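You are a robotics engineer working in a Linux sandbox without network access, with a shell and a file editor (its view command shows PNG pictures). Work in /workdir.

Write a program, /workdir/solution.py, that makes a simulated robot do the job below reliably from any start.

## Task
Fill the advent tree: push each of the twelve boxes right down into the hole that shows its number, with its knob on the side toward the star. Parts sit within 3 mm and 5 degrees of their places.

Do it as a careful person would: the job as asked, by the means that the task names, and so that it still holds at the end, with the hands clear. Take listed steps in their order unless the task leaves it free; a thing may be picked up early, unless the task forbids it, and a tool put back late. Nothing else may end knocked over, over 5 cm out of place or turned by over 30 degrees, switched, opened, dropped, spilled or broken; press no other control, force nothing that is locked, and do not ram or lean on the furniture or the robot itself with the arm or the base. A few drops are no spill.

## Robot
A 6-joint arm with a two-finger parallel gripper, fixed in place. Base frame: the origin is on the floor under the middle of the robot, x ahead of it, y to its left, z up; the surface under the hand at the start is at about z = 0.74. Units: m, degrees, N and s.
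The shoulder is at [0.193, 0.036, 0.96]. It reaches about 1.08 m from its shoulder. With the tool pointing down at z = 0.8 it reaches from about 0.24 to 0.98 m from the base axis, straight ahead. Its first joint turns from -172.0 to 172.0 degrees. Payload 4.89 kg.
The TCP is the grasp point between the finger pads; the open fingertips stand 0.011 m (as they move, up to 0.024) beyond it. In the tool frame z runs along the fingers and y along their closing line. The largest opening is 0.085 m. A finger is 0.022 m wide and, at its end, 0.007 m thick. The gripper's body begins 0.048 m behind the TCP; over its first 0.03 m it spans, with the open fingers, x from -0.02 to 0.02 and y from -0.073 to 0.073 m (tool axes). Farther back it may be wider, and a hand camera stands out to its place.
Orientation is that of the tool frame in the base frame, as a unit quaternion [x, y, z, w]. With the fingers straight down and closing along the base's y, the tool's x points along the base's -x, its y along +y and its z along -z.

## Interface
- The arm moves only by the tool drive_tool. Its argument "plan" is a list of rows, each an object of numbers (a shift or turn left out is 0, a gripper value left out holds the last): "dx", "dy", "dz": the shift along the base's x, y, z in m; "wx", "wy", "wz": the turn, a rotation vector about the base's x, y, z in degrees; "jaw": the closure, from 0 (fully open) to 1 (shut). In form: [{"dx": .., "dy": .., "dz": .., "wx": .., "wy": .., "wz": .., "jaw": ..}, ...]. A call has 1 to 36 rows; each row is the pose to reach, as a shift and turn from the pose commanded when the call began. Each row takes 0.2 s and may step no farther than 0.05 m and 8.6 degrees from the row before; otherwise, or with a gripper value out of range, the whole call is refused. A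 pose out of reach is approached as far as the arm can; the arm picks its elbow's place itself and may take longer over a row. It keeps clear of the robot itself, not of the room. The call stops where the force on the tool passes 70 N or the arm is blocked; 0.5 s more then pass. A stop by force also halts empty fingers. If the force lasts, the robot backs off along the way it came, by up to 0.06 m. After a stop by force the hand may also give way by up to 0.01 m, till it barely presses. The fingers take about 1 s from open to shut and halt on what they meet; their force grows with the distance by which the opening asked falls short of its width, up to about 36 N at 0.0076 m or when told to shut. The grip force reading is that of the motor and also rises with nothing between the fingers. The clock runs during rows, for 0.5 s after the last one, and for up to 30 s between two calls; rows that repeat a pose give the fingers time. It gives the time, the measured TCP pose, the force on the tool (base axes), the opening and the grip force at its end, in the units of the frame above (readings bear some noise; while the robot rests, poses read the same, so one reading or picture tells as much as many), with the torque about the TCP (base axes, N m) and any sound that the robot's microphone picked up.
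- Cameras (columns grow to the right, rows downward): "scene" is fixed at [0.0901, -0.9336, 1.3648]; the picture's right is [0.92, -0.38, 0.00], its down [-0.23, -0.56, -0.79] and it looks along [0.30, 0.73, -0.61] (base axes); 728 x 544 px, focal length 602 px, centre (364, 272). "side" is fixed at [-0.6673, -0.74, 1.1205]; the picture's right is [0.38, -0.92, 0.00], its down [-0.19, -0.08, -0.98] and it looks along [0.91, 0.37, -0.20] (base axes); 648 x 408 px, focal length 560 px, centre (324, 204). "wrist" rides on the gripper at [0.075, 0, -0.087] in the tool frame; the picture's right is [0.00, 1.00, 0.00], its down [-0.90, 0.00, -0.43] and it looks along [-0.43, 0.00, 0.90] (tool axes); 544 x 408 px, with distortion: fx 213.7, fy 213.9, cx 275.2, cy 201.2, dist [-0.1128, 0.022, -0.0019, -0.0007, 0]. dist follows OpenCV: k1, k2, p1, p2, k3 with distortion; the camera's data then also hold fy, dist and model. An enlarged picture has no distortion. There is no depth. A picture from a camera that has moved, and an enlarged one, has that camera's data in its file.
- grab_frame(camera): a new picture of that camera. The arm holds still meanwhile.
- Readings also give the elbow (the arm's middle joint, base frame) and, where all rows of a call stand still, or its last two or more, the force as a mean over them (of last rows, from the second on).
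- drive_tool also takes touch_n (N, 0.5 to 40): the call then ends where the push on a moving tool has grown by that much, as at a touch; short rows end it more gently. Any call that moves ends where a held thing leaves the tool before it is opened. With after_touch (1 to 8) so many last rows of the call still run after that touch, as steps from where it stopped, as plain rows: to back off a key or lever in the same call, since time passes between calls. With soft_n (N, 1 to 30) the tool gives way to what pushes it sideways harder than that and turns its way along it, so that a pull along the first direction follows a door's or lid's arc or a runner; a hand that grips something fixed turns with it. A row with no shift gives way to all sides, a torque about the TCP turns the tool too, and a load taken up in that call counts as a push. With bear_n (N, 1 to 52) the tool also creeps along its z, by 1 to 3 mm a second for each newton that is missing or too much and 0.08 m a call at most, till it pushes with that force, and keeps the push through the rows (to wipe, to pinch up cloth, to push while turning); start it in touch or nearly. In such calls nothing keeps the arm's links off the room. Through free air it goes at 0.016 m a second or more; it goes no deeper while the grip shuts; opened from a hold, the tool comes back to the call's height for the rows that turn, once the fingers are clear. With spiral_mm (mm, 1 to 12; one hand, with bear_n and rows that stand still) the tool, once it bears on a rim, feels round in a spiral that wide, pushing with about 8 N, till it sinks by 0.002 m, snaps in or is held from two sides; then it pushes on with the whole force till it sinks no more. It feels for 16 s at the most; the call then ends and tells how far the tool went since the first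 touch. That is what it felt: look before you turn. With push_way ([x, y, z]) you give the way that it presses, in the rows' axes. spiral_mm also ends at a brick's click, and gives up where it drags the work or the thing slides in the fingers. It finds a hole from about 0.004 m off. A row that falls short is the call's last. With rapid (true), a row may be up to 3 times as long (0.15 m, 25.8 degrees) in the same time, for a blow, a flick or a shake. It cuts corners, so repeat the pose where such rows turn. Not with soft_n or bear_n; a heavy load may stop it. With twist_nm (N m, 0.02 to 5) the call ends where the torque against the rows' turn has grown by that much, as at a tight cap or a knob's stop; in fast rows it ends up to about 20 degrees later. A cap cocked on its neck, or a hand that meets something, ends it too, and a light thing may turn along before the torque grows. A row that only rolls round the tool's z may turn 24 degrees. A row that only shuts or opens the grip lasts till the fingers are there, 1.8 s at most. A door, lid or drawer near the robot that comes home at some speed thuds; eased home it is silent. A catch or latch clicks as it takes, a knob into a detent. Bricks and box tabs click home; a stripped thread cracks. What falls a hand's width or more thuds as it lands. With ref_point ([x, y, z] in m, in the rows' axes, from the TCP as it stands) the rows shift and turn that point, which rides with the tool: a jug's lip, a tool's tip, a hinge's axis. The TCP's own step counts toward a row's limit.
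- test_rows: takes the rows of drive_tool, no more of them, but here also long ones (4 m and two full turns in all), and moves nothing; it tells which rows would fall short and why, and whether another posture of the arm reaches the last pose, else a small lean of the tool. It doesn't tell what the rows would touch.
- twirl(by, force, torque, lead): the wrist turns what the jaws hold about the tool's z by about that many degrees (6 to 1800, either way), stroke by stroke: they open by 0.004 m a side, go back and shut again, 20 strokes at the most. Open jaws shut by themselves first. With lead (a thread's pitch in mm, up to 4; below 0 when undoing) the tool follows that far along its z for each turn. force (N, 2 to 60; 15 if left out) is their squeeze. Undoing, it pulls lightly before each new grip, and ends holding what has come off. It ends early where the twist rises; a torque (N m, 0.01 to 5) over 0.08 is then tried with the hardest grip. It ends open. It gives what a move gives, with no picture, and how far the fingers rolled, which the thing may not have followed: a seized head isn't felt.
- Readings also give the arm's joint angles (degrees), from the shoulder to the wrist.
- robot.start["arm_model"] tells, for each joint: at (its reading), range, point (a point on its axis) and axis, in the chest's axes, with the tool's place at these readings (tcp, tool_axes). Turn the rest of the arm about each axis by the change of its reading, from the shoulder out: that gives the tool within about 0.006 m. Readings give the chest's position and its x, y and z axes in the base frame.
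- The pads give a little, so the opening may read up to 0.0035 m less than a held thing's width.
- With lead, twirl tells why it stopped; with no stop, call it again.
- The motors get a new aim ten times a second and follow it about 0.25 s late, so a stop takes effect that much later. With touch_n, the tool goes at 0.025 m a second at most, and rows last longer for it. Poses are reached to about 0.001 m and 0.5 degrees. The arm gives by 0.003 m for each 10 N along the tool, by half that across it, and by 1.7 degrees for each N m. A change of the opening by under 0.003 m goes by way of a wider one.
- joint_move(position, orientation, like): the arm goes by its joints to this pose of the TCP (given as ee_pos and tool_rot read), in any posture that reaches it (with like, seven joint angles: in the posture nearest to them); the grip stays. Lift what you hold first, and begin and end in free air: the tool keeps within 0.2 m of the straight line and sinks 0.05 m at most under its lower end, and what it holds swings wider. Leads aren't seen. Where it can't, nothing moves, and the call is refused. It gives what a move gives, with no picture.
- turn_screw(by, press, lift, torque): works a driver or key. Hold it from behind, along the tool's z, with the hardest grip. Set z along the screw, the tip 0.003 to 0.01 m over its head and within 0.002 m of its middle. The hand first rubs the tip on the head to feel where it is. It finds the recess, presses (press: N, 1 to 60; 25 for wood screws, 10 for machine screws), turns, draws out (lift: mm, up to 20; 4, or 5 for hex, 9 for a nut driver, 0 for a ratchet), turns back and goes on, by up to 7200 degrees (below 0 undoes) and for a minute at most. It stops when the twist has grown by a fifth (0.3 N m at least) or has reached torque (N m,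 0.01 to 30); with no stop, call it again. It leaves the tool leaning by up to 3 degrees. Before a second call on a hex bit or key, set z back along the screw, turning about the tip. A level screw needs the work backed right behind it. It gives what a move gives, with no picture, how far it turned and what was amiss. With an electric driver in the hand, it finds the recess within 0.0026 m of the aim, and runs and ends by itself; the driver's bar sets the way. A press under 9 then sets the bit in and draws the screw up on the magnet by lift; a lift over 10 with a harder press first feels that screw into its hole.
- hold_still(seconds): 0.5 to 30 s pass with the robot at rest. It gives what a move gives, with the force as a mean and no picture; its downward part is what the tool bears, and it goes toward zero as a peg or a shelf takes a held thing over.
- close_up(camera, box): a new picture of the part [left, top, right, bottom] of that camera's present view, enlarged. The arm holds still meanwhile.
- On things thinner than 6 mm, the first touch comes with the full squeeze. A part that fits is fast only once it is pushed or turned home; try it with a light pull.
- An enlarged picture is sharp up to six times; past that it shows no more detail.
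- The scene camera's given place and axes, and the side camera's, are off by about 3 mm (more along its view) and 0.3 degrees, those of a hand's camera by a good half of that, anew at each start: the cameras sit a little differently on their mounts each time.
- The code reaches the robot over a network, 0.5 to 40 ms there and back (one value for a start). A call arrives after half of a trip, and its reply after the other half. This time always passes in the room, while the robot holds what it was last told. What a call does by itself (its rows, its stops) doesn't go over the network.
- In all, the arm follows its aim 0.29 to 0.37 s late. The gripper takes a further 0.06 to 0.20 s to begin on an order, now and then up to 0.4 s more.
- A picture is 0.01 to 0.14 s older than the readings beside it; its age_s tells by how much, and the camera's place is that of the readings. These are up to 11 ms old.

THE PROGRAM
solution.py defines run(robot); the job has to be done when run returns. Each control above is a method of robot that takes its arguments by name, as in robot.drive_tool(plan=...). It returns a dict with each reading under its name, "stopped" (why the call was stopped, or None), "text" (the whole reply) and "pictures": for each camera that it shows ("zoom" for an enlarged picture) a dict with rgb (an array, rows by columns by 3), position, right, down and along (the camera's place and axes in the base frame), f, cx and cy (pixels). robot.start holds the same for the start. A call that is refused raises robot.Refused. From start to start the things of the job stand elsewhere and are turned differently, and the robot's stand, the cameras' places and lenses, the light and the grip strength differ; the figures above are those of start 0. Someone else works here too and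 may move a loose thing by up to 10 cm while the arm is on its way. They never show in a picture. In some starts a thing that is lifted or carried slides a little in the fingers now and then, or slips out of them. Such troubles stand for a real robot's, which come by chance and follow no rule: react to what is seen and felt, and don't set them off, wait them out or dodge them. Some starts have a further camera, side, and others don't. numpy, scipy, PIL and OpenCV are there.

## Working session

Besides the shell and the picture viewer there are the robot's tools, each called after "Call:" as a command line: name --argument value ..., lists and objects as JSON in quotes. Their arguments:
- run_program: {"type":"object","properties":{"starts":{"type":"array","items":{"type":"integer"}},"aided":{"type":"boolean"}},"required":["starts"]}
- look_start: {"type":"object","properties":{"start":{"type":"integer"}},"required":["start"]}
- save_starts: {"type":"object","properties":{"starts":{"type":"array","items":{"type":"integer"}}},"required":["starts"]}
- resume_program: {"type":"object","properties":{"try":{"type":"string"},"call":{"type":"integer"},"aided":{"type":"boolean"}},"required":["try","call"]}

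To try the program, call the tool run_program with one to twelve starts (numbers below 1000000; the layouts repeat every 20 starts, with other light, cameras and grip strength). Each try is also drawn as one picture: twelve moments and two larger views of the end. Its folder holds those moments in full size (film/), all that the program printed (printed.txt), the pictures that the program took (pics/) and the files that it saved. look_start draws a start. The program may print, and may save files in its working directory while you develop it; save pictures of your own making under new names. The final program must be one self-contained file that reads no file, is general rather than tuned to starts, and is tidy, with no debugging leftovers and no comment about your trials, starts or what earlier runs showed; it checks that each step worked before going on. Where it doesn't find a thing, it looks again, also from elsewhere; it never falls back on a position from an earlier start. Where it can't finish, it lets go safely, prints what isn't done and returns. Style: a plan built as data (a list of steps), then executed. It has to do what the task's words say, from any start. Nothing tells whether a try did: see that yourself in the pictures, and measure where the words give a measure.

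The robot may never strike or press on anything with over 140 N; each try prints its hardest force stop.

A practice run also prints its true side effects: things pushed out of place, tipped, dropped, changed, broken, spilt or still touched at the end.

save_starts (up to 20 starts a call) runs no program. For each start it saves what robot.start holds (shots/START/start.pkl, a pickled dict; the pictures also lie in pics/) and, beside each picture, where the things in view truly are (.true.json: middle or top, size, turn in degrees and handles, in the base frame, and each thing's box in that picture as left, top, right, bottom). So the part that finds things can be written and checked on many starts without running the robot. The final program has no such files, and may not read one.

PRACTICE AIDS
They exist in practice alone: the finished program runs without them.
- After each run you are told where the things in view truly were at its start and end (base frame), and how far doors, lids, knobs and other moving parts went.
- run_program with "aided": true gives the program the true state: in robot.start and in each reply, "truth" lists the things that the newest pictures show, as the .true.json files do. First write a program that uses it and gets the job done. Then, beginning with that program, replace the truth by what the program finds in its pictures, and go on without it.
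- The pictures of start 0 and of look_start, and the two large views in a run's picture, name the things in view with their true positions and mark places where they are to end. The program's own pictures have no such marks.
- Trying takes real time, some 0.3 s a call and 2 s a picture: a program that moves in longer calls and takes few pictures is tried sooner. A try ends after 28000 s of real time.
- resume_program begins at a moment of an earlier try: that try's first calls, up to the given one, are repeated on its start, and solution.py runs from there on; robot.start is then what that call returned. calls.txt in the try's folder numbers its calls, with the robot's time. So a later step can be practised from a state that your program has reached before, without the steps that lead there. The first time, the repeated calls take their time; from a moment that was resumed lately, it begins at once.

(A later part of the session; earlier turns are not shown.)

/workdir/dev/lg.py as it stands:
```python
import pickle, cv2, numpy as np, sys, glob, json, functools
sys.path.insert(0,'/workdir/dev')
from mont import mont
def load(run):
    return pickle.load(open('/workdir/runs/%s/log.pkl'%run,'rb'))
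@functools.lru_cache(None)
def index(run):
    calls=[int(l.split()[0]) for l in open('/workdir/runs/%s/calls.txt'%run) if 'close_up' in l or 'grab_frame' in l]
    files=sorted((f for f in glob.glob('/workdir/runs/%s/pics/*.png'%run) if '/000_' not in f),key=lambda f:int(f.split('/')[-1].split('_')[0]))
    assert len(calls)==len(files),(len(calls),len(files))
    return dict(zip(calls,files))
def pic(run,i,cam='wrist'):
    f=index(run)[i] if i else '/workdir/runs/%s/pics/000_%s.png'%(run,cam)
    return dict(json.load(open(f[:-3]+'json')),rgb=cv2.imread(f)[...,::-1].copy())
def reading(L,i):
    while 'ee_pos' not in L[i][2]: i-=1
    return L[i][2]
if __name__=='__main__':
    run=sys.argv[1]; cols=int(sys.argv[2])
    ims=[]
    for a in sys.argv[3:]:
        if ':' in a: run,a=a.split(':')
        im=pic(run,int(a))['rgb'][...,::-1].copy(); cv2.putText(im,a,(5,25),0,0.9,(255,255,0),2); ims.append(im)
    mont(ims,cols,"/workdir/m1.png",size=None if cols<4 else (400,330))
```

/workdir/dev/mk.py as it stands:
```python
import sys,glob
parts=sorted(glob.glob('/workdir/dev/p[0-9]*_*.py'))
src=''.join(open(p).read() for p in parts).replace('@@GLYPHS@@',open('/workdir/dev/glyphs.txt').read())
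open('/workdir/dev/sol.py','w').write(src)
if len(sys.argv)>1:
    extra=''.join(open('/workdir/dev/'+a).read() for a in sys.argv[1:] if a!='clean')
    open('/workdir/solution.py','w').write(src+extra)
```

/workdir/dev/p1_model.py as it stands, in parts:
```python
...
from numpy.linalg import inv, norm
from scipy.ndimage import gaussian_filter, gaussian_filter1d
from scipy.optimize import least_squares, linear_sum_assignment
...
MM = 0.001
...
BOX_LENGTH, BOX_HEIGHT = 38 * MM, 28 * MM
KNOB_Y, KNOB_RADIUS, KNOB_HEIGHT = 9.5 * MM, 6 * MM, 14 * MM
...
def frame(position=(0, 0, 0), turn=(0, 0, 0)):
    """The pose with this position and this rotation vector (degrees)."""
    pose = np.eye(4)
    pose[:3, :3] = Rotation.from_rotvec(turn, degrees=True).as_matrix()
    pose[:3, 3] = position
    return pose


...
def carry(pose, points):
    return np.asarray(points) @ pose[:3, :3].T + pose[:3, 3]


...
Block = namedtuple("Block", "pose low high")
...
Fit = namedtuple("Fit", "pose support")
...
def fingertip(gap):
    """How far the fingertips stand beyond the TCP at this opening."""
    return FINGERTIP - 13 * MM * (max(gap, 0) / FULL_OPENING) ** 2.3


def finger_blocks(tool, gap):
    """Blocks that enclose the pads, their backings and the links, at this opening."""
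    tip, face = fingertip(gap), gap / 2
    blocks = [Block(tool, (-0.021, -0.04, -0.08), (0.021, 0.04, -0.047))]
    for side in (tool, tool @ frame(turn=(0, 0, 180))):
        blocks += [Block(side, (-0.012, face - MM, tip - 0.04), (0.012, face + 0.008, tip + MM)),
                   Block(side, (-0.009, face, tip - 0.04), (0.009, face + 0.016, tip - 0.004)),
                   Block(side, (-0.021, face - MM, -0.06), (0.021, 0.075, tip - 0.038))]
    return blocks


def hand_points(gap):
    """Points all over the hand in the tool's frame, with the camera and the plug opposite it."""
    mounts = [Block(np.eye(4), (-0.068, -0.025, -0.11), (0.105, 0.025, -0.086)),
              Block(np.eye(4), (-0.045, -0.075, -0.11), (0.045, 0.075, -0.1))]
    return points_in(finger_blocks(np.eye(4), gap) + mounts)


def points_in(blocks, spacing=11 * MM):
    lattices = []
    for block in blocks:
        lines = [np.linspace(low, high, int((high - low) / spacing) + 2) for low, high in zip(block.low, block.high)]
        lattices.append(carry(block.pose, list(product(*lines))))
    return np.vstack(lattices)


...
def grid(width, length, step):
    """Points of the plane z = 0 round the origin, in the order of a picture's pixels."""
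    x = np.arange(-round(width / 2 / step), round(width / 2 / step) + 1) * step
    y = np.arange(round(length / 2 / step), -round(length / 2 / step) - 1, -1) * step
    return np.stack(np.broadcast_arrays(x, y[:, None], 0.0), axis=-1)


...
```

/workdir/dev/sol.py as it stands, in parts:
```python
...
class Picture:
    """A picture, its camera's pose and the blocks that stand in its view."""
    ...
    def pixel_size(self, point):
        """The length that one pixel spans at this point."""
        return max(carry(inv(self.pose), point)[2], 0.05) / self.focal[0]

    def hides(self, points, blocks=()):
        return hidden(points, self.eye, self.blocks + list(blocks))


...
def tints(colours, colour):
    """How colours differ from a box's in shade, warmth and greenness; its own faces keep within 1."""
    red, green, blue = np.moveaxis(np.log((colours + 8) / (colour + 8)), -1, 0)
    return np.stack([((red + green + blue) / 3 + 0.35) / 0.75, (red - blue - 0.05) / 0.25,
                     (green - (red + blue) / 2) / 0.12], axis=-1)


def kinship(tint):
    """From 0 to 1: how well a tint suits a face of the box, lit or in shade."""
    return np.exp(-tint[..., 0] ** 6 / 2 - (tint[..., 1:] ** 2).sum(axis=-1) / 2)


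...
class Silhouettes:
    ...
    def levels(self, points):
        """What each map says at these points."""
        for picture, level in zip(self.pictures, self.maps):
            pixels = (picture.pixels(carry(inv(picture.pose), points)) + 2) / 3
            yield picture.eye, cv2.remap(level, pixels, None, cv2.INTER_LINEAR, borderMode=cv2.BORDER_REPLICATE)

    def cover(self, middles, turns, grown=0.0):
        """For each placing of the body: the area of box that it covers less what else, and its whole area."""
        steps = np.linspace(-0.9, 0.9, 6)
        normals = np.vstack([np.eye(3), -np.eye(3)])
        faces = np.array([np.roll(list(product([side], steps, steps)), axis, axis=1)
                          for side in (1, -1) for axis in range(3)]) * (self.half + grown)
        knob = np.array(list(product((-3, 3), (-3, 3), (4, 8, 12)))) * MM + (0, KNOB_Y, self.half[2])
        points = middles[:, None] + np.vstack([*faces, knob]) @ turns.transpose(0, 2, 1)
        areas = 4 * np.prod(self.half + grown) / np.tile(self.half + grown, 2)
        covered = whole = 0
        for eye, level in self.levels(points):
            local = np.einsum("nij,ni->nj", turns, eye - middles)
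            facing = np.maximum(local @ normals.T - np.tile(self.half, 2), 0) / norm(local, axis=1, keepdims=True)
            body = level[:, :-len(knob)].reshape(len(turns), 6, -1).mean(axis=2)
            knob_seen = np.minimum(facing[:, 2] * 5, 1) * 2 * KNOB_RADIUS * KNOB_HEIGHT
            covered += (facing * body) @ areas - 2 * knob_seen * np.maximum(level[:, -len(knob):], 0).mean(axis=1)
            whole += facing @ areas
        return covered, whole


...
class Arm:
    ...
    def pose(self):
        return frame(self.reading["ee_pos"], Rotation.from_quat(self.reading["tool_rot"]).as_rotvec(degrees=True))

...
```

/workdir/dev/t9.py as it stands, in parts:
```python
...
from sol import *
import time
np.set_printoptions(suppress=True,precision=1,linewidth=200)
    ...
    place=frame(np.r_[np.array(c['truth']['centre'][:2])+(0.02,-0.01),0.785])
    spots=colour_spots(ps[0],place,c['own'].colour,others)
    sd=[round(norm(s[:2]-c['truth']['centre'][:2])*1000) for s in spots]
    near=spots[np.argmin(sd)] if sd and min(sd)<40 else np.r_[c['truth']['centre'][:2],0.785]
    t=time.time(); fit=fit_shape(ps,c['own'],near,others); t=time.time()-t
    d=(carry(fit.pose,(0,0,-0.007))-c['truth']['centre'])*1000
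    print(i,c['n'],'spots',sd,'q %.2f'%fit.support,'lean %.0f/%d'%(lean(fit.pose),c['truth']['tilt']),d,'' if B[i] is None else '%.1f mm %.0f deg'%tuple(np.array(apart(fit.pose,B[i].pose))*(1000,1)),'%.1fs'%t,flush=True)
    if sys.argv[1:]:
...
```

View /workdir/m1.png

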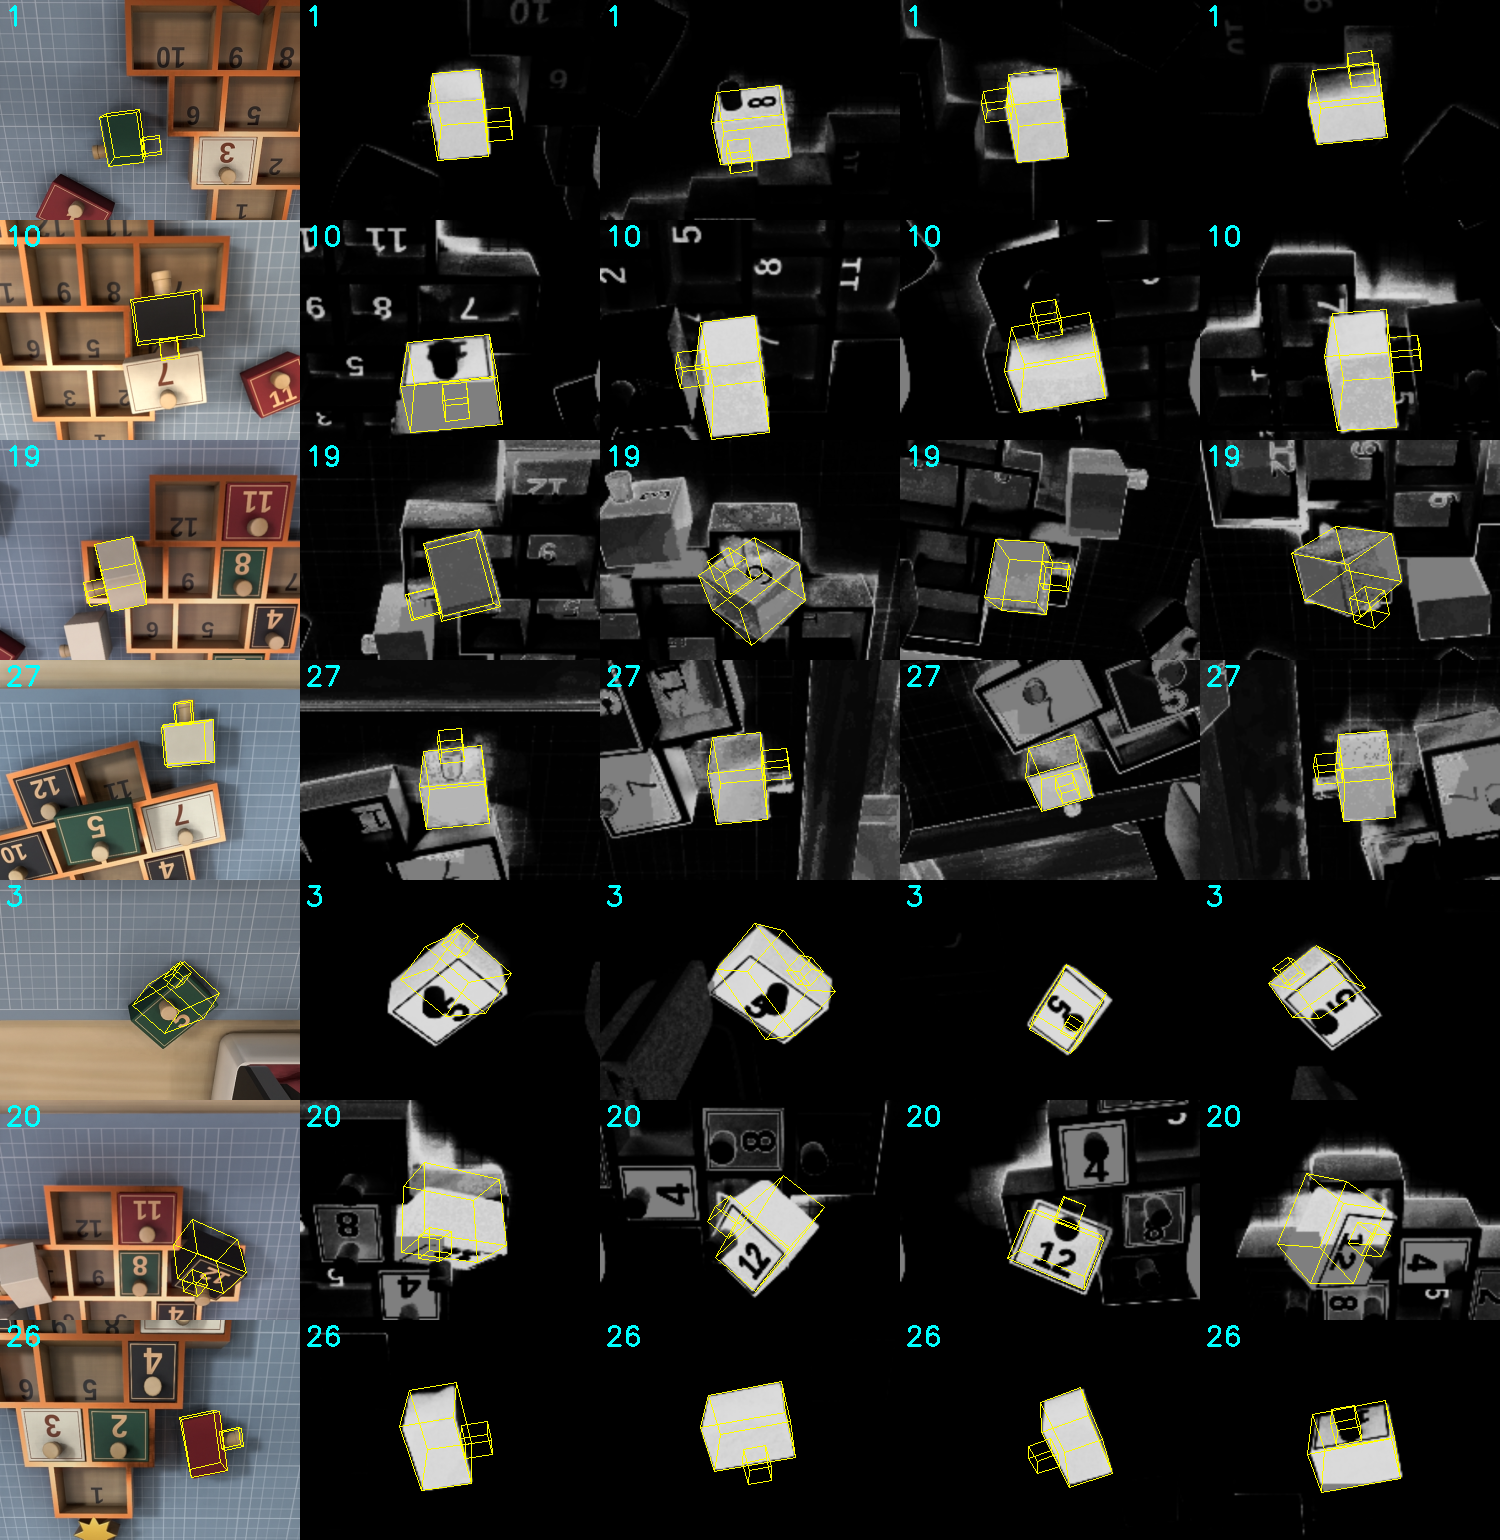

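```bash
cd /workdir/dev; cat > p2b_shape.py <<'E'


# ---------------------------------------------------------------- seeing a box that has fallen over

def tints(colours, colour):
    """How colours differ from a box's in shade, warmth and greenness; its own faces keep within 1."""
    red, green, blue = np.moveaxis(np.log((colours + 8) / (colour + 8)), -1, 0)
    return np.stack([((red + green + blue) / 3 + 0.35) / 0.75, (red - blue - 0.05) / 0.25,
                     (green - (red + blue) / 2) / 0.12], axis=-1)


def kinship(tint):
    """From 0 to 1: how well a tint suits a face of the box, lit or in shade."""
    return np.exp(-tint[..., 0] ** 6 / 2 - (tint[..., 1:] ** 2).sum(axis=-1) / 2)


def colour_spots(picture, place, colour, blocks):
    """The middles of box-sized patches of this colour round a place, the plainest first."""
    points = carry(place, grid(0.24, 0.18, MM))
    level = np.nan_to_num(kinship(tints(picture.colours(points), colour) + (-0.3, 0.2, 0)) ** 2)
    level = np.float32(level * ~picture.hides(points - (0, 0, 0.03) + 0.15 * (points - picture.eye) + (0, 0, 0.03), blocks))
    contrast = cv2.blur(level, (21, 21)) - cv2.blur(level, (91, 91))
    peaks = (contrast > 0.25) & (contrast == cv2.dilate(contrast, np.ones((61, 61))))
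    return points[peaks][np.argsort(-contrast[peaks])], np.sort(-contrast[peaks])


class Silhouettes:
    """Maps, from -1 to 1, of where a box shows in pictures of the place where it lies."""

    def __init__(self, pictures, box, middle, blocks):
        self.pictures, self.half = pictures, np.array([box.width, BOX_LENGTH, BOX_HEIGHT]) / 2
        layers, surroundings = [], []
        for picture in pictures:
            small = cv2.resize(picture.rgb, None, fx=1 / 3, fy=1 / 3, interpolation=cv2.INTER_AREA)
            pixels = np.dstack(np.indices(small.shape[:2])[::-1]) * 3 + 1
            rays = np.dstack([(pixels - picture.centre) / picture.focal, np.ones(small.shape[:2])])
            rays = rays / norm(rays, axis=2, keepdims=True) @ picture.pose[:3, :3].T
            tint, free = tints(small, box.colour), ~picture.hides(picture.eye + rays, blocks)
            bins = np.ravel_multi_index(np.moveaxis(np.int32(tint * 8 + 32), -1, 0), (64,) * 3, mode="clip")
            layers.append((kinship(tint), bins, free))
            surroundings += list(bins[free & (norm(np.cross(middle - picture.eye, rays), axis=2) > 0.05)])
        common = gaussian_filter(np.bincount(surroundings, minlength=64 ** 3).reshape((64,) * 3) * 1.0, 1).ravel()
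        self.maps = []
        for picture, (kin, bins, free) in zip(pictures, layers):
            level = 2 * kin / (kin + 0.15 + 4000 * common[bins] / len(surroundings)) - 1
            level = np.float32(np.where(free, level, np.minimum(level, 0)))
            size = 2 * round(0.8 * MM / (3 * picture.pixel_size(middle))) + 1
            level = cv2.morphologyEx(level, cv2.MORPH_CLOSE, np.ones((size, size)))
            level[binary_fill_holes(level > 0.3) & (level < 0.3)] = 0.6
            self.maps.append(np.pad(level, 1, constant_values=-0.2))

    def levels(self, points):
        """What each map says at these points."""
        for picture, level in zip(self.pictures, self.maps):
            pixels = (picture.pixels(carry(inv(picture.pose), points)) + 2) / 3
            yield cv2.remap(level, pixels, None, cv2.INTER_LINEAR, borderMode=cv2.BORDER_REPLICATE)

    def cover(self, middles, turns, grown=0.0):
        """For each placing of the body: the area of box that it covers less all else, and its whole area."""
        half, steps = self.half + grown, np.linspace(-0.88, 0.88, 6)
        faces = np.vstack([np.roll(list(product([side], steps, steps)), axis, axis=1)
                           for side in (1, -1) for axis in range(3)]) * half
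        covered = whole = 0
        for picture, level in zip(self.pictures, self.levels(middles[:, None] + faces @ turns.transpose(0, 2, 1))):
            eye = np.einsum("nij,ni->nj", turns, picture.eye - middles)
            facing = np.maximum(np.hstack([eye - half, -eye - half]), 0) / norm(eye, axis=1, keepdims=True)
            areas = facing * np.tile(half.prod() / half, 2)
            covered += (areas * level.reshape(len(turns), 6, -1).mean(axis=2)).sum(axis=1)
            whole += areas.sum(axis=1)
        return covered, whole


def fit_body(views, near):
    """The pose of the middle of a box's body, which leaves open where its lid is."""
    space = np.stack([grid(0.08, 0.08, 2 * MM).reshape(-1, 3) + near + (0, 0, z * MM) for z in range(-30, 41, 2)])
    solid = gaussian_filter(sum(views.levels(space)).reshape(len(space), 41, 41), 4)
    random = np.random.default_rng(0)
    turns = Rotation.random(1000, random_state=random).as_matrix()
    middles = np.tile(space.reshape(-1, 3)[solid.argmax()], (len(turns), 1))
    keep = np.argsort(-views.cover(middles, turns)[0])[:40]
    for spread in np.geomspace(1, 0.05, 24):
        count, brood = len(keep), 600 // len(keep)
        jumps = random.normal(size=(count * brood, 6)) * spread * (np.arange(count * brood) % brood > 0)[:, None]
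        parents = np.repeat(keep, brood)
        middles = middles[parents] + jumps[:, :3] * 2.5 * MM
        turns = Rotation.from_rotvec(jumps[:, 3:] * 12, degrees=True).as_matrix() @ turns[parents]
        covered = views.cover(middles, turns)[0]
        keep = covered.reshape(count, brood).argmax(axis=1) + np.arange(count) * brood
        keep = keep[np.argsort(-covered[keep])][:max(3, round(count * 0.85))]
    best = keep[:1]
    (inside, area), (wider, wider_area) = (views.cover(middles[best], turns[best], grown) for grown in (0, 5 * MM))
    contrast = inside / area - (wider - inside) / (wider_area - area)
    return Fit(frame(middles[best[0]], Rotation.from_matrix(turns[best[0]]).as_rotvec(degrees=True)), contrast[0] / 2)


def lid_signs(pictures, box, lid, blocks):
    """How much print a face shows, and how unlike the box's colour the place of its knob is."""
    face = carry(lid, grid(box.width - 9 * MM, BOX_LENGTH - 9 * MM, 0.5 * MM))
    knob = carry(lid, grid(6 * MM, 6 * MM, MM) + (0, KNOB_Y, 3 * MM))
    prints, knobs = [], []
    for picture in pictures:
        eye, colours = carry(inv(lid), picture.eye), picture.colours(face)
        seen = ~picture.hides(face, blocks)
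        if eye[2] > 0.2 * norm(eye) and seen.mean() > 0.3 and np.isfinite(colours).all():
            level = np.log(colours.mean(axis=2) + 20)
            prints.append(abs(level - cv2.GaussianBlur(level, (0, 0), 4))[seen].mean())
            knobs.append(1 - kinship(tints(picture.colours(knob), box.colour)).mean())
    return min(prints, default=0.015), np.nan_to_num(max(knobs, default=0))


def fit_fallen(pictures, box, near, boxes, tree):
    """The pose of a box in any posture near a point, from its shape in views from all round."""
    views = Silhouettes(pictures, box, near, boxes)
    body, contrast = fit_body(views, near)
    lids = [body @ frame(turn=turn.as_rotvec(degrees=True)) @ frame((0, 0, BOX_HEIGHT / 2))
            for turn in Rotation.create_group("O") if abs(abs(turn.apply(views.half)) - views.half).max() < 3.5 * MM]
    signs = np.array([lid_signs(pictures, box, lid, boxes + tree) for lid in lids])
    global _SIGNS; _SIGNS = sorted({(round(a, 3), round(b, 2)) for a, b in signs.tolist()})[::-1]
    return Fit(lids[np.argmax(signs[:, 0] * (1 + signs[:, 1]))], contrast)
E
sed -i 's/from scipy.ndimage import gaussian_filter, /from scipy.ndimage import binary_fill_holes, gaussian_filter, /' p1_model.py
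python3 mk.py
sed -i "s/spots=colour_spots(/spots,sq=colour_spots(/; s/fit_shape(ps,c\['own'\],near,others)/fit_fallen(ps,c['own'],near,others,tree_blocks(c['tree']))/; s/'spots',sd,/'spots',sd,-sq*10,/; s/'%.1fs'%t,/'%.1fs'%t,sol._SIGNS[:5],/; s/^import time/import time,sol/" t9.py; python3 t9.py
```

```text
0 6 spots [13] [5.5] q 0.85 lean 31/26 [-0.2  0.4  0.1] 1.5 mm 89 deg 7.3s [(0.123, 1.0), (0.123, 0.87), (0.119, 1.0), (0.119, 0.77), (0.036, 0.55)]
1 8 spots [9] [3.8] q 0.89 lean 90/90 [ 0.9 -0.3  0.6] 1.4 mm 2 deg 5.2s [(0.152, 1.0), (0.152, 0.64), (0.151, 0.54), (0.151, 0.46), (0.015, 0.0)]
2 7 spots [16] [6.7] q 0.62 lean 71/0 [ 3.8 -5.2 -5.6] 16.3 mm 180 deg 3.5s [(0.055, 0.44), (0.055, 0.22), (0.007, 0.41), (0.007, 0.27)]
3 5 spots [18] [6.9] q 1.05 lean 5/0 [ 1.1 -2.2 -1.8] 2.9 mm 5 deg 4.0s [(0.091, 1.0), (0.091, 0.61), (0.015, 0.0)]
4 10 spots [11] [7.8] q 0.94 lean 92/90 [0.9 0.3 0.8]  3.7s [(0.1, 0.99), (0.1, 0.91), (0.01, 0.59), (0.01, 0.17)]
5 4 spots [8, 92] [7.8 2.9] q 0.84 lean 93/90 [ 0.8 -0.2 -0.7] 0.8 mm 4 deg 4.1s [(0.181, 1.0), (0.181, 0.64), (0.169, 0.06), (0.169, 0.04), (0.026, 0.34)]
6 1 spots [15] [7.4] q 1.08 lean 1/0 [ 1.1 -0.3  1.4] 2.0 mm 2 deg 3.4s [(0.056, 1.0), (0.056, 0.74), (0.015, 0.0)]
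7 9 spots [13, 104, 79] [4.8 3.7 2.6] q 0.92 lean 5/0 [ 1.4 -0.4  0.6] 1.9 mm 180 deg 4.2s [(0.108, 0.25), (0.108, 0.23), (0.103, 0.63), (0.103, 0.54), (0.063, 0.16)]
8 2 spots [11] [6.1] q 0.97 lean 10/13 [1.2 0.7 1.1] 1.9 mm 89 deg 3.6s [(0.122, 0.72), (0.122, 0.24), (0.097, 1.0), (0.097, 0.77), (0.015, 0.0)]
9 7 spots [15] [6.] q 1.03 lean 1/0 [ 0.  -1.8  1.5] 1.5 mm 1 deg 3.7s [(0.033, 0.56), (0.033, 0.44), (0.015, 0.0)]
10 12 spots [13] [7.4] q 0.83 lean 93/90 [ 1.3 -0.1 -0.2]  3.6s [(0.167, 0.7), (0.167, 0.44), (0.131, 0.99), (0.131, 0.89), (0.015, 0.97)]
11 4 spots [118, 9] [5.1 4.8] q 0.81 lean 14/14 [ 0.5 -2.2 -1. ] 2.0 mm 3 deg 6.1s [(0.124, 1.0), (0.124, 0.95), (0.118, 0.81), (0.118, 0.4), (0.048, 0.2)]
12 10 spots [17] [6.9] q 1.01 lean 3/0 [-0.1 -1.3  1.1] 1.6 mm 3 deg 3.8s [(0.104, 1.0), (0.104, 0.65), (0.015, 0.0)]
13 5 spots [26] [3.9] q 1.02 lean 90/90 [ 0.6 -1.4  1.5]  3.7s [(0.055, 1.0), (0.055, 0.98), (0.006, 0.96), (0.006, 0.39)]
14 2 spots [16] [3.9] q 0.89 lean 12/15 [ 1.6 -1.8  0.8] 1.9 mm 90 deg 3.6s [(0.109, 0.99), (0.109, 0.71), (0.087, 0.99), (0.087, 0.89), (0.015, 0.0)]
15 9 spots [10, 87] [4.7 3.2] q 0.90 lean 5/0 [ 1.6 -1.1  1. ] 1.9 mm 180 deg 4.6s [(0.094, 0.67), (0.094, 0.59), (0.094, 0.24), (0.094, 0.17), (0.049, 0.1)]
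16 11 spots [14] [4.8] q 1.14 lean 5/0 [-1.5 -0.2 -0.5] 2.5 mm 90 deg 4.0s [(0.102, 0.62), (0.102, 0.31), (0.079, 1.0), (0.079, 0.61), (0.015, 0.0)]
17 8 spots [16] [6.5] q 0.86 lean 89/90 [ 0.9 -1.8  1.3] 2.0 mm 91 deg 4.2s [(0.11, 0.99), (0.11, 0.88), (0.105, 1.0), (0.105, 0.78), (0.015, 0.0)]
18 3 spots [12] [5.7] q 0.83 lean 1/0 [-0.8 -1.5  2.1] 2.3 mm 1 deg 3.8s [(0.088, 0.15), (0.088, 0.12), (0.072, 0.73), (0.072, 0.48), (0.015, 0.0)]
19 9 spots [66, 14, 80] [7.6 7.5 2.7] q 0.21 lean 87/80 [ -9.4  -4.4 -17. ] 20.6 mm 136 deg 4.4s [(0.015, 0.0)]
20 12 spots [20, 99] [5.5 3. ] q 0.71 lean 33/37 [-3.9 -2.  -4. ] 7.0 mm 177 deg 3.8s [(0.15, 0.84), (0.15, 0.81), (0.139, 0.56), (0.139, 0.44), (0.015, 0.0)]
21 6 spots [7] [4.4] q 0.83 lean 8/0 [-1.1 -0.8 -0.5] 1.9 mm 8 deg 5.6s [(0.105, 0.58), (0.105, 0.39), (0.101, 1.0), (0.101, 0.76), (0.059, 0.35)]
22 10 spots [15] [6.7] q 0.96 lean 3/0 [-0.3 -1.2  0.5] 1.3 mm 3 deg 3.9s [(0.102, 1.0), (0.102, 0.59), (0.015, 0.0)]
23 7 spots [17] [6.8] q 1.08 lean 4/0 [-0.2  0.1  2.1] 2.3 mm 5 deg 4.3s [(0.042, 0.52), (0.042, 0.4), (0.015, 0.0)]
24 5 spots [17] [6.8] q 1.05 lean 2/0 [-0.5 -0.2  2.1] 2.5 mm 2 deg 3.8s [(0.069, 1.0), (0.069, 0.74), (0.015, 0.0)]
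25 5 spots [16] [5.6] q 0.70 lean 80/4 [ 3.3 -2.8 -8.3] 17.9 mm 179 deg 4.1s [(0.07, 0.57), (0.07, 0.16), (0.009, 0.3), (0.009, 0.02)]
26 11 spots [11] [5.4] q 1.03 lean 89/90 [-0.3  0.9  0.8]  4.1s [(0.131, 0.84), (0.131, 0.8), (0.103, 1.0), (0.01, 0.16), (0.01, 0.12)]
27 9 spots [7, 109, 68] [7.2 4.9 2.8] q 0.62 lean 89/90 [-0.2  0.3  1.3]  4.5s [(0.07, 0.14), (0.07, 0.1), (0.065, 0.58), (0.065, 0.45), (0.027, 0.05)]
28 1 spots [18] [6.9] q 0.92 lean 81/0 [ 0.2  6.4 -8.8] 18.7 mm 178 deg 3.2s [(0.06, 0.8), (0.06, 0.39), (0.015, 0.0)]
29 8 spots [13] [6.9] q 0.88 lean 89/90 [-0.5  0.5  1.3]  4.3s [(0.093, 1.0), (0.093, 0.98), (0.093, 0.94), (0.093, 0.91), (0.015, 0.0)]
30 6 spots [12] [3.4] q 0.95 lean 4/0 [-0.7  2.1 -1.6] 1.9 mm 4 deg 3.6s [(0.098, 1.0), (0.098, 0.89), (0.094, 0.73), (0.094, 0.68), (0.049, 0.09)]
```

```bash
cd /workdir/dev; python3 - <<'E'
s=open('p2b_shape.py').read()
a=s.index('def colour_spots('); b=s.index('class Silhouettes')
s=s[:a]+'''def colour_spots(picture, place, colour, blocks):
    """The middles of box-sized patches of this colour round a place, apart from the blocks."""
    points = carry(place, grid(0.24, 0.18, MM))
    level = np.nan_to_num(kinship(tints(picture.colours(points), colour) + (-0.3, 0.2, 0)) ** 2)
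    level = np.float32(level * ~picture.hides(2 * points - picture.eye, blocks))
    contrast = cv2.blur(level, (21, 21)) - cv2.blur(level, (91, 91))
    peaks = (contrast > 0.25) & (contrast == cv2.dilate(contrast, np.ones((61, 61))))
    return points[peaks][np.argsort(-contrast[peaks])]


'''+s[b:]
a=s.index('def fit_body('); b=s.index('def lid_signs')
s=s[:a]+'''def best_placing(views, middle, turns):
    """The body's best place and turn, bred from these turns round a middle."""
    random = np.random.default_rng(0)
    middles = np.tile(middle, (len(turns), 1))
    keep = np.argsort(-views.cover(middles, turns)[0])[:30]
    for spread in np.geomspace(1, 0.05, 20):
        count, brood = len(keep), 500 // len(keep)
        jumps = random.normal(size=(count * brood, 6)) * spread * (np.arange(count * brood) % brood > 0)[:, None]
        parents = np.repeat(keep, brood)
        middles = middles[parents] + jumps[:, :3] * 2.5 * MM
        turns = Rotation.from_rotvec(jumps[:, 3:] * 12, degrees=True).as_matrix() @ turns[parents]
        covered = views.cover(middles, turns)[0]
        keep = covered.reshape(count, brood).argmax(axis=1) + np.arange(count) * brood
        keep = keep[np.argsort(-covered[keep])][:max(3, round(count * 0.85))]
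    return middles[keep[0]], turns[keep[0]]


def fit_body(views, near):
    """The pose of the middle of a box's body, which leaves open where its lid is."""
    space = np.stack([grid(0.08, 0.08, 2 * MM).reshape(-1, 3) + near + (0, 0, z * MM) for z in range(-30, 41, 2)])
    solid = gaussian_filter(sum(views.levels(space)).reshape(len(space), 41, 41), 4)
    middle, turn = best_placing(views, space.reshape(-1, 3)[solid.argmax()], Rotation.random(1000, 0).as_matrix())
    middle, turn = best_placing(views, middle, turn @ QUARTER_TURNS.as_matrix())
    (inside, area), (wider, wider_area) = (views.cover(middle[None], turn[None], grown) for grown in (0, 5 * MM))
    contrast = inside / area - (wider - inside) / (wider_area - area)
    return Fit(frame(middle, Rotation.from_matrix(turn).as_rotvec(degrees=True)), contrast[0] / 2)


'''+s[b:]
s=s.replace('Rotation.create_group("O") if','QUARTER_TURNS if')
s=s.replace('''

def tints(''','''

QUARTER_TURNS = Rotation.create_group("O")


def tints(''',1)
s=s.replace("knob = carry(lid, grid(6 * MM, 6 * MM, MM) + (0, KNOB_Y, 3 * MM))","knob = carry(lid, grid(6 * MM, 6 * MM, MM) + (0, KNOB_Y, 0) + np.linspace(0, 8 * MM, 7)[:, None, None] * (0, 0, 1))")
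s=s.replace("np.nan_to_num(max(knobs, default=0))","np.nan_to_num(np.mean(knobs or [0]))")
s=s.replace("np.argmax(signs[:, 0] * (1 + signs[:, 1]))","np.argmax(signs[:, 1] + 9 * (signs[:, 0] > 0.7 * signs[:, 0].max()))")
open('p2b_shape.py','w').write(s)
E
python3 mk.py
sed -i "s/spots,sq=colour_spots(/spots=colour_spots(/;  s/'spots',sd,-sq\*10,/'spots',sd,/; s/_SIGNS\[:5\]/_SIGNS[:4]/" t9.py; python3 t9.py; python3 -c "import scipy,numpy,cv2; print(scipy.__version__,numpy.__version__,cv2.__version__)"
```

```text
0 6 spots [13] q 0.84 lean 31/26 [-0.3  0.4  0.2] 1.5 mm 5 deg 6.3s [(0.122, 0.54), (0.122, 0.45), (0.119, 1.0), (0.119, 0.76)]
1 8 spots [9] q 0.89 lean 90/90 [ 0.9 -0.4  0.6] 1.5 mm 2 deg 5.0s [(0.156, 0.65), (0.156, 0.53), (0.151, 1.0), (0.151, 0.52)]
2 7 spots [16] q 0.64 lean 55/0 [ 5.  -6.8  2. ] 14.0 mm 56 deg 4.7s [(0.057, 0.56), (0.057, 0.34), (0.015, 0.0)]
3 5 spots [18] q 1.05 lean 5/0 [ 1.2 -2.3 -1.9] 3.0 mm 5 deg 4.5s [(0.091, 0.92), (0.091, 0.68), (0.015, 0.0)]
4 10 spots [11] q 0.94 lean 91/90 [0.9 0.1 1. ]  4.5s [(0.101, 0.96), (0.101, 0.88), (0.01, 0.54), (0.01, 0.19)]
5 4 spots [8, 92] q 0.84 lean 92/90 [ 0.7 -0.2 -0.6] 0.7 mm 3 deg 4.9s [(0.181, 1.0), (0.181, 0.64), (0.168, 0.18), (0.168, 0.09)]
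6 1 spots [15] q 1.09 lean 1/0 [ 1.  -0.2  1.5] 2.0 mm 1 deg 6.0s [(0.054, 1.0), (0.054, 0.63), (0.015, 0.0)]
7 9 spots [13, 104, 79] q 0.92 lean 5/0 [ 1.5 -0.4  0.6] 1.9 mm 180 deg 5.5s [(0.107, 0.18), (0.107, 0.1), (0.103, 0.54), (0.103, 0.47)]
8 2 spots [11] q 0.97 lean 10/13 [1.1 0.7 0.9] 1.8 mm 5 deg 4.7s [(0.121, 0.33), (0.121, 0.17), (0.097, 1.0), (0.097, 0.79)]
9 7 spots [15] q 1.04 lean 0/0 [ 0.  -1.8  1.3] 1.4 mm 1 deg 4.8s [(0.033, 0.4), (0.033, 0.37), (0.015, 0.0)]
10 12 spots [13] q 0.83 lean 93/90 [ 1.3 -0.1 -0.1]  4.6s [(0.168, 0.7), (0.168, 0.41), (0.13, 0.99), (0.13, 0.92)]
11 4 spots [118, 9] q 0.77 lean 14/14 [ 1.4  0.1 -0.4] 2.1 mm 8 deg 4.9s [(0.14, 0.34), (0.14, 0.2), (0.135, 0.88), (0.135, 0.63)]
12 10 spots [17] q 1.00 lean 2/0 [ 0.  -1.3  1.1] 1.5 mm 2 deg 4.3s [(0.104, 0.96), (0.104, 0.62), (0.015, 0.0)]
13 5 spots [26] q 1.02 lean 90/90 [ 0.6 -1.4  1.5]  4.2s [(0.056, 0.99), (0.056, 0.98), (0.006, 0.65), (0.006, 0.38)]
14 2 spots [16] q 0.89 lean 12/15 [ 1.6 -1.8  0.8] 1.9 mm 3 deg 4.5s [(0.109, 0.48), (0.109, 0.4), (0.087, 0.97), (0.087, 0.72)]
15 9 spots [10, 87] q 0.90 lean 4/0 [ 1.5 -1.2  1.1] 1.9 mm 180 deg 4.7s [(0.094, 0.52), (0.094, 0.48), (0.094, 0.1), (0.094, 0.09)]
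16 11 spots [14] q 1.14 lean 6/0 [-1.5 -0.2 -0.5] 2.5 mm 5 deg 5.2s [(0.1, 0.4), (0.1, 0.22), (0.078, 0.95), (0.078, 0.42)]
17 8 spots [16] q 0.86 lean 89/90 [ 1.  -1.9  1.2] 1.9 mm 1 deg 5.5s [(0.108, 0.97), (0.108, 0.73), (0.105, 1.0), (0.105, 0.85)]
18 3 spots [12] q 0.83 lean 0/0 [-0.7 -1.6  2.1] 2.4 mm 0 deg 4.8s [(0.089, 0.11), (0.089, 0.1), (0.072, 0.52), (0.072, 0.47)]
19 9 spots [66, 14, 80] q 0.23 lean 85/80 [-19.    4.  -18.2] 34.0 mm 103 deg 4.8s [(0.054, 0.69), (0.054, 0.49), (0.04, 0.47), (0.04, 0.25)]
20 12 spots [20, 99] q 0.72 lean 35/37 [-2.3  0.3 -3.8] 4.8 mm 2 deg 4.8s [(0.167, 0.88), (0.167, 0.47), (0.161, 0.35), (0.161, 0.28)]
21 6 spots [7] q 0.84 lean 8/0 [-1.2 -0.7 -0.4] 1.8 mm 8 deg 5.1s [(0.105, 0.26), (0.105, 0.14), (0.101, 0.99), (0.101, 0.7)]
22 10 spots [15] q 0.96 lean 3/0 [-0.1 -1.1  0.4] 1.1 mm 3 deg 3.9s [(0.101, 0.96), (0.101, 0.61), (0.015, 0.0)]
23 7 spots [17] q 1.08 lean 4/0 [-0.2  0.3  2.1] 2.3 mm 5 deg 4.3s [(0.042, 0.35), (0.042, 0.31), (0.015, 0.0)]
24 5 spots [17] q 1.05 lean 1/0 [-0.4 -0.2  2. ] 2.3 mm 1 deg 5.5s [(0.069, 1.0), (0.069, 0.72), (0.015, 0.0)]
25 5 spots [16] q 0.90 lean 0/4 [-1.9 -0.1  1. ] 2.7 mm 4 deg 5.5s [(0.088, 1.0), (0.088, 0.7), (0.015, 0.0)]
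26 11 spots [11] q 1.04 lean 90/90 [-0.3  0.7  0.8]  4.3s [(0.129, 0.8), (0.129, 0.79), (0.101, 1.0), (0.01, 0.24)]
27 9 spots [7, 109, 68] q 0.59 lean 89/90 [0.4 1.1 0.8]  5.0s [(0.064, 0.51), (0.064, 0.45), (0.064, 0.1), (0.025, 0.04)]
28 1 spots [18] q 1.11 lean 1/0 [-0.2  1.3  1.8] 2.3 mm 1 deg 3.6s [(0.054, 1.0), (0.054, 0.63), (0.015, 0.0)]
29 8 spots [13] q 0.89 lean 89/90 [-0.5  0.6  1.1]  4.8s [(0.094, 0.97), (0.094, 0.9), (0.093, 1.0), (0.093, 0.98)]
30 6 spots [12] q 0.95 lean 5/0 [-0.6  2.  -1.8] 2.1 mm 5 deg 3.9s [(0.1, 0.98), (0.1, 0.75), (0.094, 0.36), (0.094, 0.29)]
1.16.1 2.3.5 4.12.0
```

```bash
cd /workdir; grep -n "reach" runs/008_start2/printed.txt | cut -c1-700 | head -5; python3 - <<'E'
import pickle,numpy as np
s=pickle.load(open('/workdir/shots/0/start.pkl','rb')); print(s['arm_model']); print(s.keys())
E
cat dev/x2.py; ls runs/009_start0/pics | head -30
```

```text
15:{'stopped': None, 'text': 'would fall short: row 2 (row 2: joint 3 at its end (1 is at the shoulder); short by 0.024 m and 24.0 degrees; no clear posture reaches the last pose from here)', 'would fall short': 'row 2 (row 2: joint 3 at its end (1 is at the shoulder); short by 0.024 m and 24.0 degrees; no clear posture reaches the last pose from here)', 'pictures': {}}
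16:{'stopped': None, 'text': 'would fall short: row 1, 2 (row 1: joint 3 at its end (1 is at the shoulder); short by 0.032 m and 0.0 degrees; no clear posture reaches the last pose from here)', 'would fall short': 'row 1, 2 (row 1: joint 3 at its end (1 is at the shoulder); short by 0.032 m and 0.0 degrees; no clear posture reaches the last pose from here)', 'pictures': {}}
17:{'stopped': None, 'text': 'would fall short: row 1, 2 (row 1: joint 3 at its end (1 is at the shoulder); short by 0.197 m and 0.0 degrees; no clear posture reaches the last pose from here)', 'would fall short': 'row 1, 2 (row 1: joint 3 at its end (1 is at the shoulder); short by 0.197 m and 0.0 degrees; no clear posture reaches the last pose from here)', 'pictures': {}}
{'at': [-74.68, -0.6, 0.0, 113.02, 112.42, 90.0, -74.68], 'range': [[-170.0, 170.0], [-95.0, 112.0], [0.0, 0.0], [2.0, 164.0], [-66.0, 273.0], [-170.0, 170.0], [-175.0, 175.0]], 'point': [[0.06, 0.0, 0.0], [0.1931, 0.0365, 0.0], [0.1931, 0.0365, 0.0], [0.0656, 0.0061, 0.425], [0.1613, -0.3434, 0.2755], [0.2838, -0.3098, 0.2755], [0.3102, -0.4063, 0.1755]], 'axis': [[0.0, 0.0, 1.0], [0.9645, 0.2642, 0.0], [0.0, 0.0, 0.0], [0.9645, 0.2642, 0.0], [-0.9645, -0.2642, 0.0], [-0.2642, 0.9645, 0.0], [0.0, 0.0, -1.0]], 'slides': [False, False, False, False, False, False, False], 'tcp': [0.3103, -0.4063, 0.0334], 'tool_axes': [[-1.0, 0.0, 0.0], [0.0, 1.0, 0.0], [0.0, 0.0, -1.0]]}
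dict_keys(['stopped', 'text', 't', 'ee_pos', 'tool_rot', 'force', 'torque', 'finger_gap', 'grip_force', 'joint angles', 'elbow', 'chest position', 'chest axes', 'pictures', 'arm_model'])


def run(robot):
    arm = Arm(robot)
    scene = Picture(robot.start['pictures']['scene'])
    eye = scene.eye
    print('eye', eye)
    p = np.array([0.33, -0.62, 1.15])
    to = (eye - p)[:2]
    base = np.degrees(np.arctan2(-to[0], to[1]))
    def shot(half=(0.06, 0.06), dz=0.0):
        c = scene.pixels(carry(inv(scene.pose), (arm.pose @ frame((0, 0, dz)))[:3, 3]))
        r = np.array(half) / scene.pixel_size(arm.pose[:3, 3])
        box = [int(v) for v in np.clip([*(c - r), *(c + r)], 0, [728, 544, 728, 544])]
        robot.close_up(camera='scene', box=box)
    view = (p - eye) / norm(p - eye)
    pitch = np.degrees(np.arcsin(-view[2]))
    for turn in (0, 90):
        tool = frame(p, (0, 0, base)) @ frame(turn=(pitch, 0, 0)) @ frame(turn=(0, 0, turn)) @ HAND_DOWN
        print(robot.test_rows(plan=arm.rows_to(tool, 1)[-1:]))
        print(arm.move(tool), arm.reading['joint angles'])
        for jaw in ((0, 0.2, 0.45, 0.68, 0.87) if turn == 0 else (0.45,)):
            arm.set_jaw(jaw); print(jaw, arm.gap)
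            shot((0.08, 0.06), -0.02)
        shot((0.16, 0.16), -0.11)
    print(robot.test_rows(plan=[dict(dz=0.01)]))
    r = robot.drive_tool(plan=[dict(dx=0.03*i, dy=-0.03*i) for i in range(1, 20)]); print(r['stopped'], r['text'])
000_scene.json
000_scene.png
000_side.json
000_side.png
000_wrist.json
000_wrist.png
005_zoom.json
005_zoom.png
007_zoom.json
007_zoom.png
009_zoom.json
009_zoom.png
012_zoom.json
012_zoom.png
014_zoom.json
014_zoom.png
015_zoom.json
015_zoom.png
020_zoom.json
020_zoom.png
021_zoom.json
021_zoom.png
```

```bash
cd /workdir/dev; python3 - <<'E'
s=open('p1_model.py').read()
a=s.index('def finger_blocks('); b=s.index('def points_in(')
s=s[:a]+'''def finger_blocks(tool, gap):
    """Blocks that enclose the pads, their backings and the links, at this opening."""
    tip, face = fingertip(gap), gap / 2
    blocks = [Block(tool, (-0.021, -0.04, -0.08), (0.021, 0.04, -0.047))]
    for side in (tool, tool @ frame(turn=(0, 0, 180))):
        blocks += [Block(side, (-0.012, face - MM, tip - 0.04), (0.012, face + 0.008, tip + MM)),
                   Block(side, (-0.009, face, tip - 0.04), (0.009, face + 0.016, tip - 0.004)),
                   Block(side, (-0.021, face - MM, -0.06), (0.021, face + 0.034, tip - 0.038)),
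                   Block(side, (-0.021, 0, -0.09), (0.021, 0.075, tip - 0.06))]
    return blocks


def hand_points(gap):
    """Points all over the hand in the tool's frame, with the camera and the plug opposite it."""
    mounts = [Block(np.eye(4), (-0.068, -0.025, -0.11), (0.105, 0.025, -0.086))]
    return points_in(finger_blocks(np.eye(4), gap) + mounts)


'''+s[b:]
open('p1_model.py','w').write(s)
E
python3 mk.py; cat > t10.py <<'E'
from lg import *
from sol import *
run='009_start0'; L,E=load(run); cs=sorted(index(run)); ims=[]
for c in cs:
    r=reading(L,c); T=frame(r['ee_pos'],Rotation.from_quat(r['tool_rot']).as_rotvec(degrees=True))
    p=Picture(pic(run,c)); im=np.uint8(np.clip(p.rgb[...,::-1]*1.5,0,255)).copy()
    for blk in finger_blocks(T,r['finger_gap'])+[Block(T,(-0.068, -0.025, -0.11), (0.105, 0.025, -0.086))]:
        cc=np.array(list(product(*zip(blk.low,blk.high)))); px=p.pixels(carry(inv(p.pose),carry(blk.pose,cc)))
        for a in range(8):
            for b in (1,2,4):
                if not a&b: cv2.line(im,tuple(map(int,px[a])),tuple(map(int,px[a|b])),(0,255,255),1)
    ims.append(cv2.resize(im,(480,480*im.shape[0]//im.shape[1])))
ims=[np.pad(i,((0,480-len(i)),(0,0),(0,0))) if len(i)<=480 else i[:480] for i in ims]
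cv2.imwrite('/workdir/m1.png',np.vstack([np.hstack([ims[0],ims[2],ims[4]]),np.hstack(ims[5:8])]))
E
python3 t10.py
```

```text
(no output)
```

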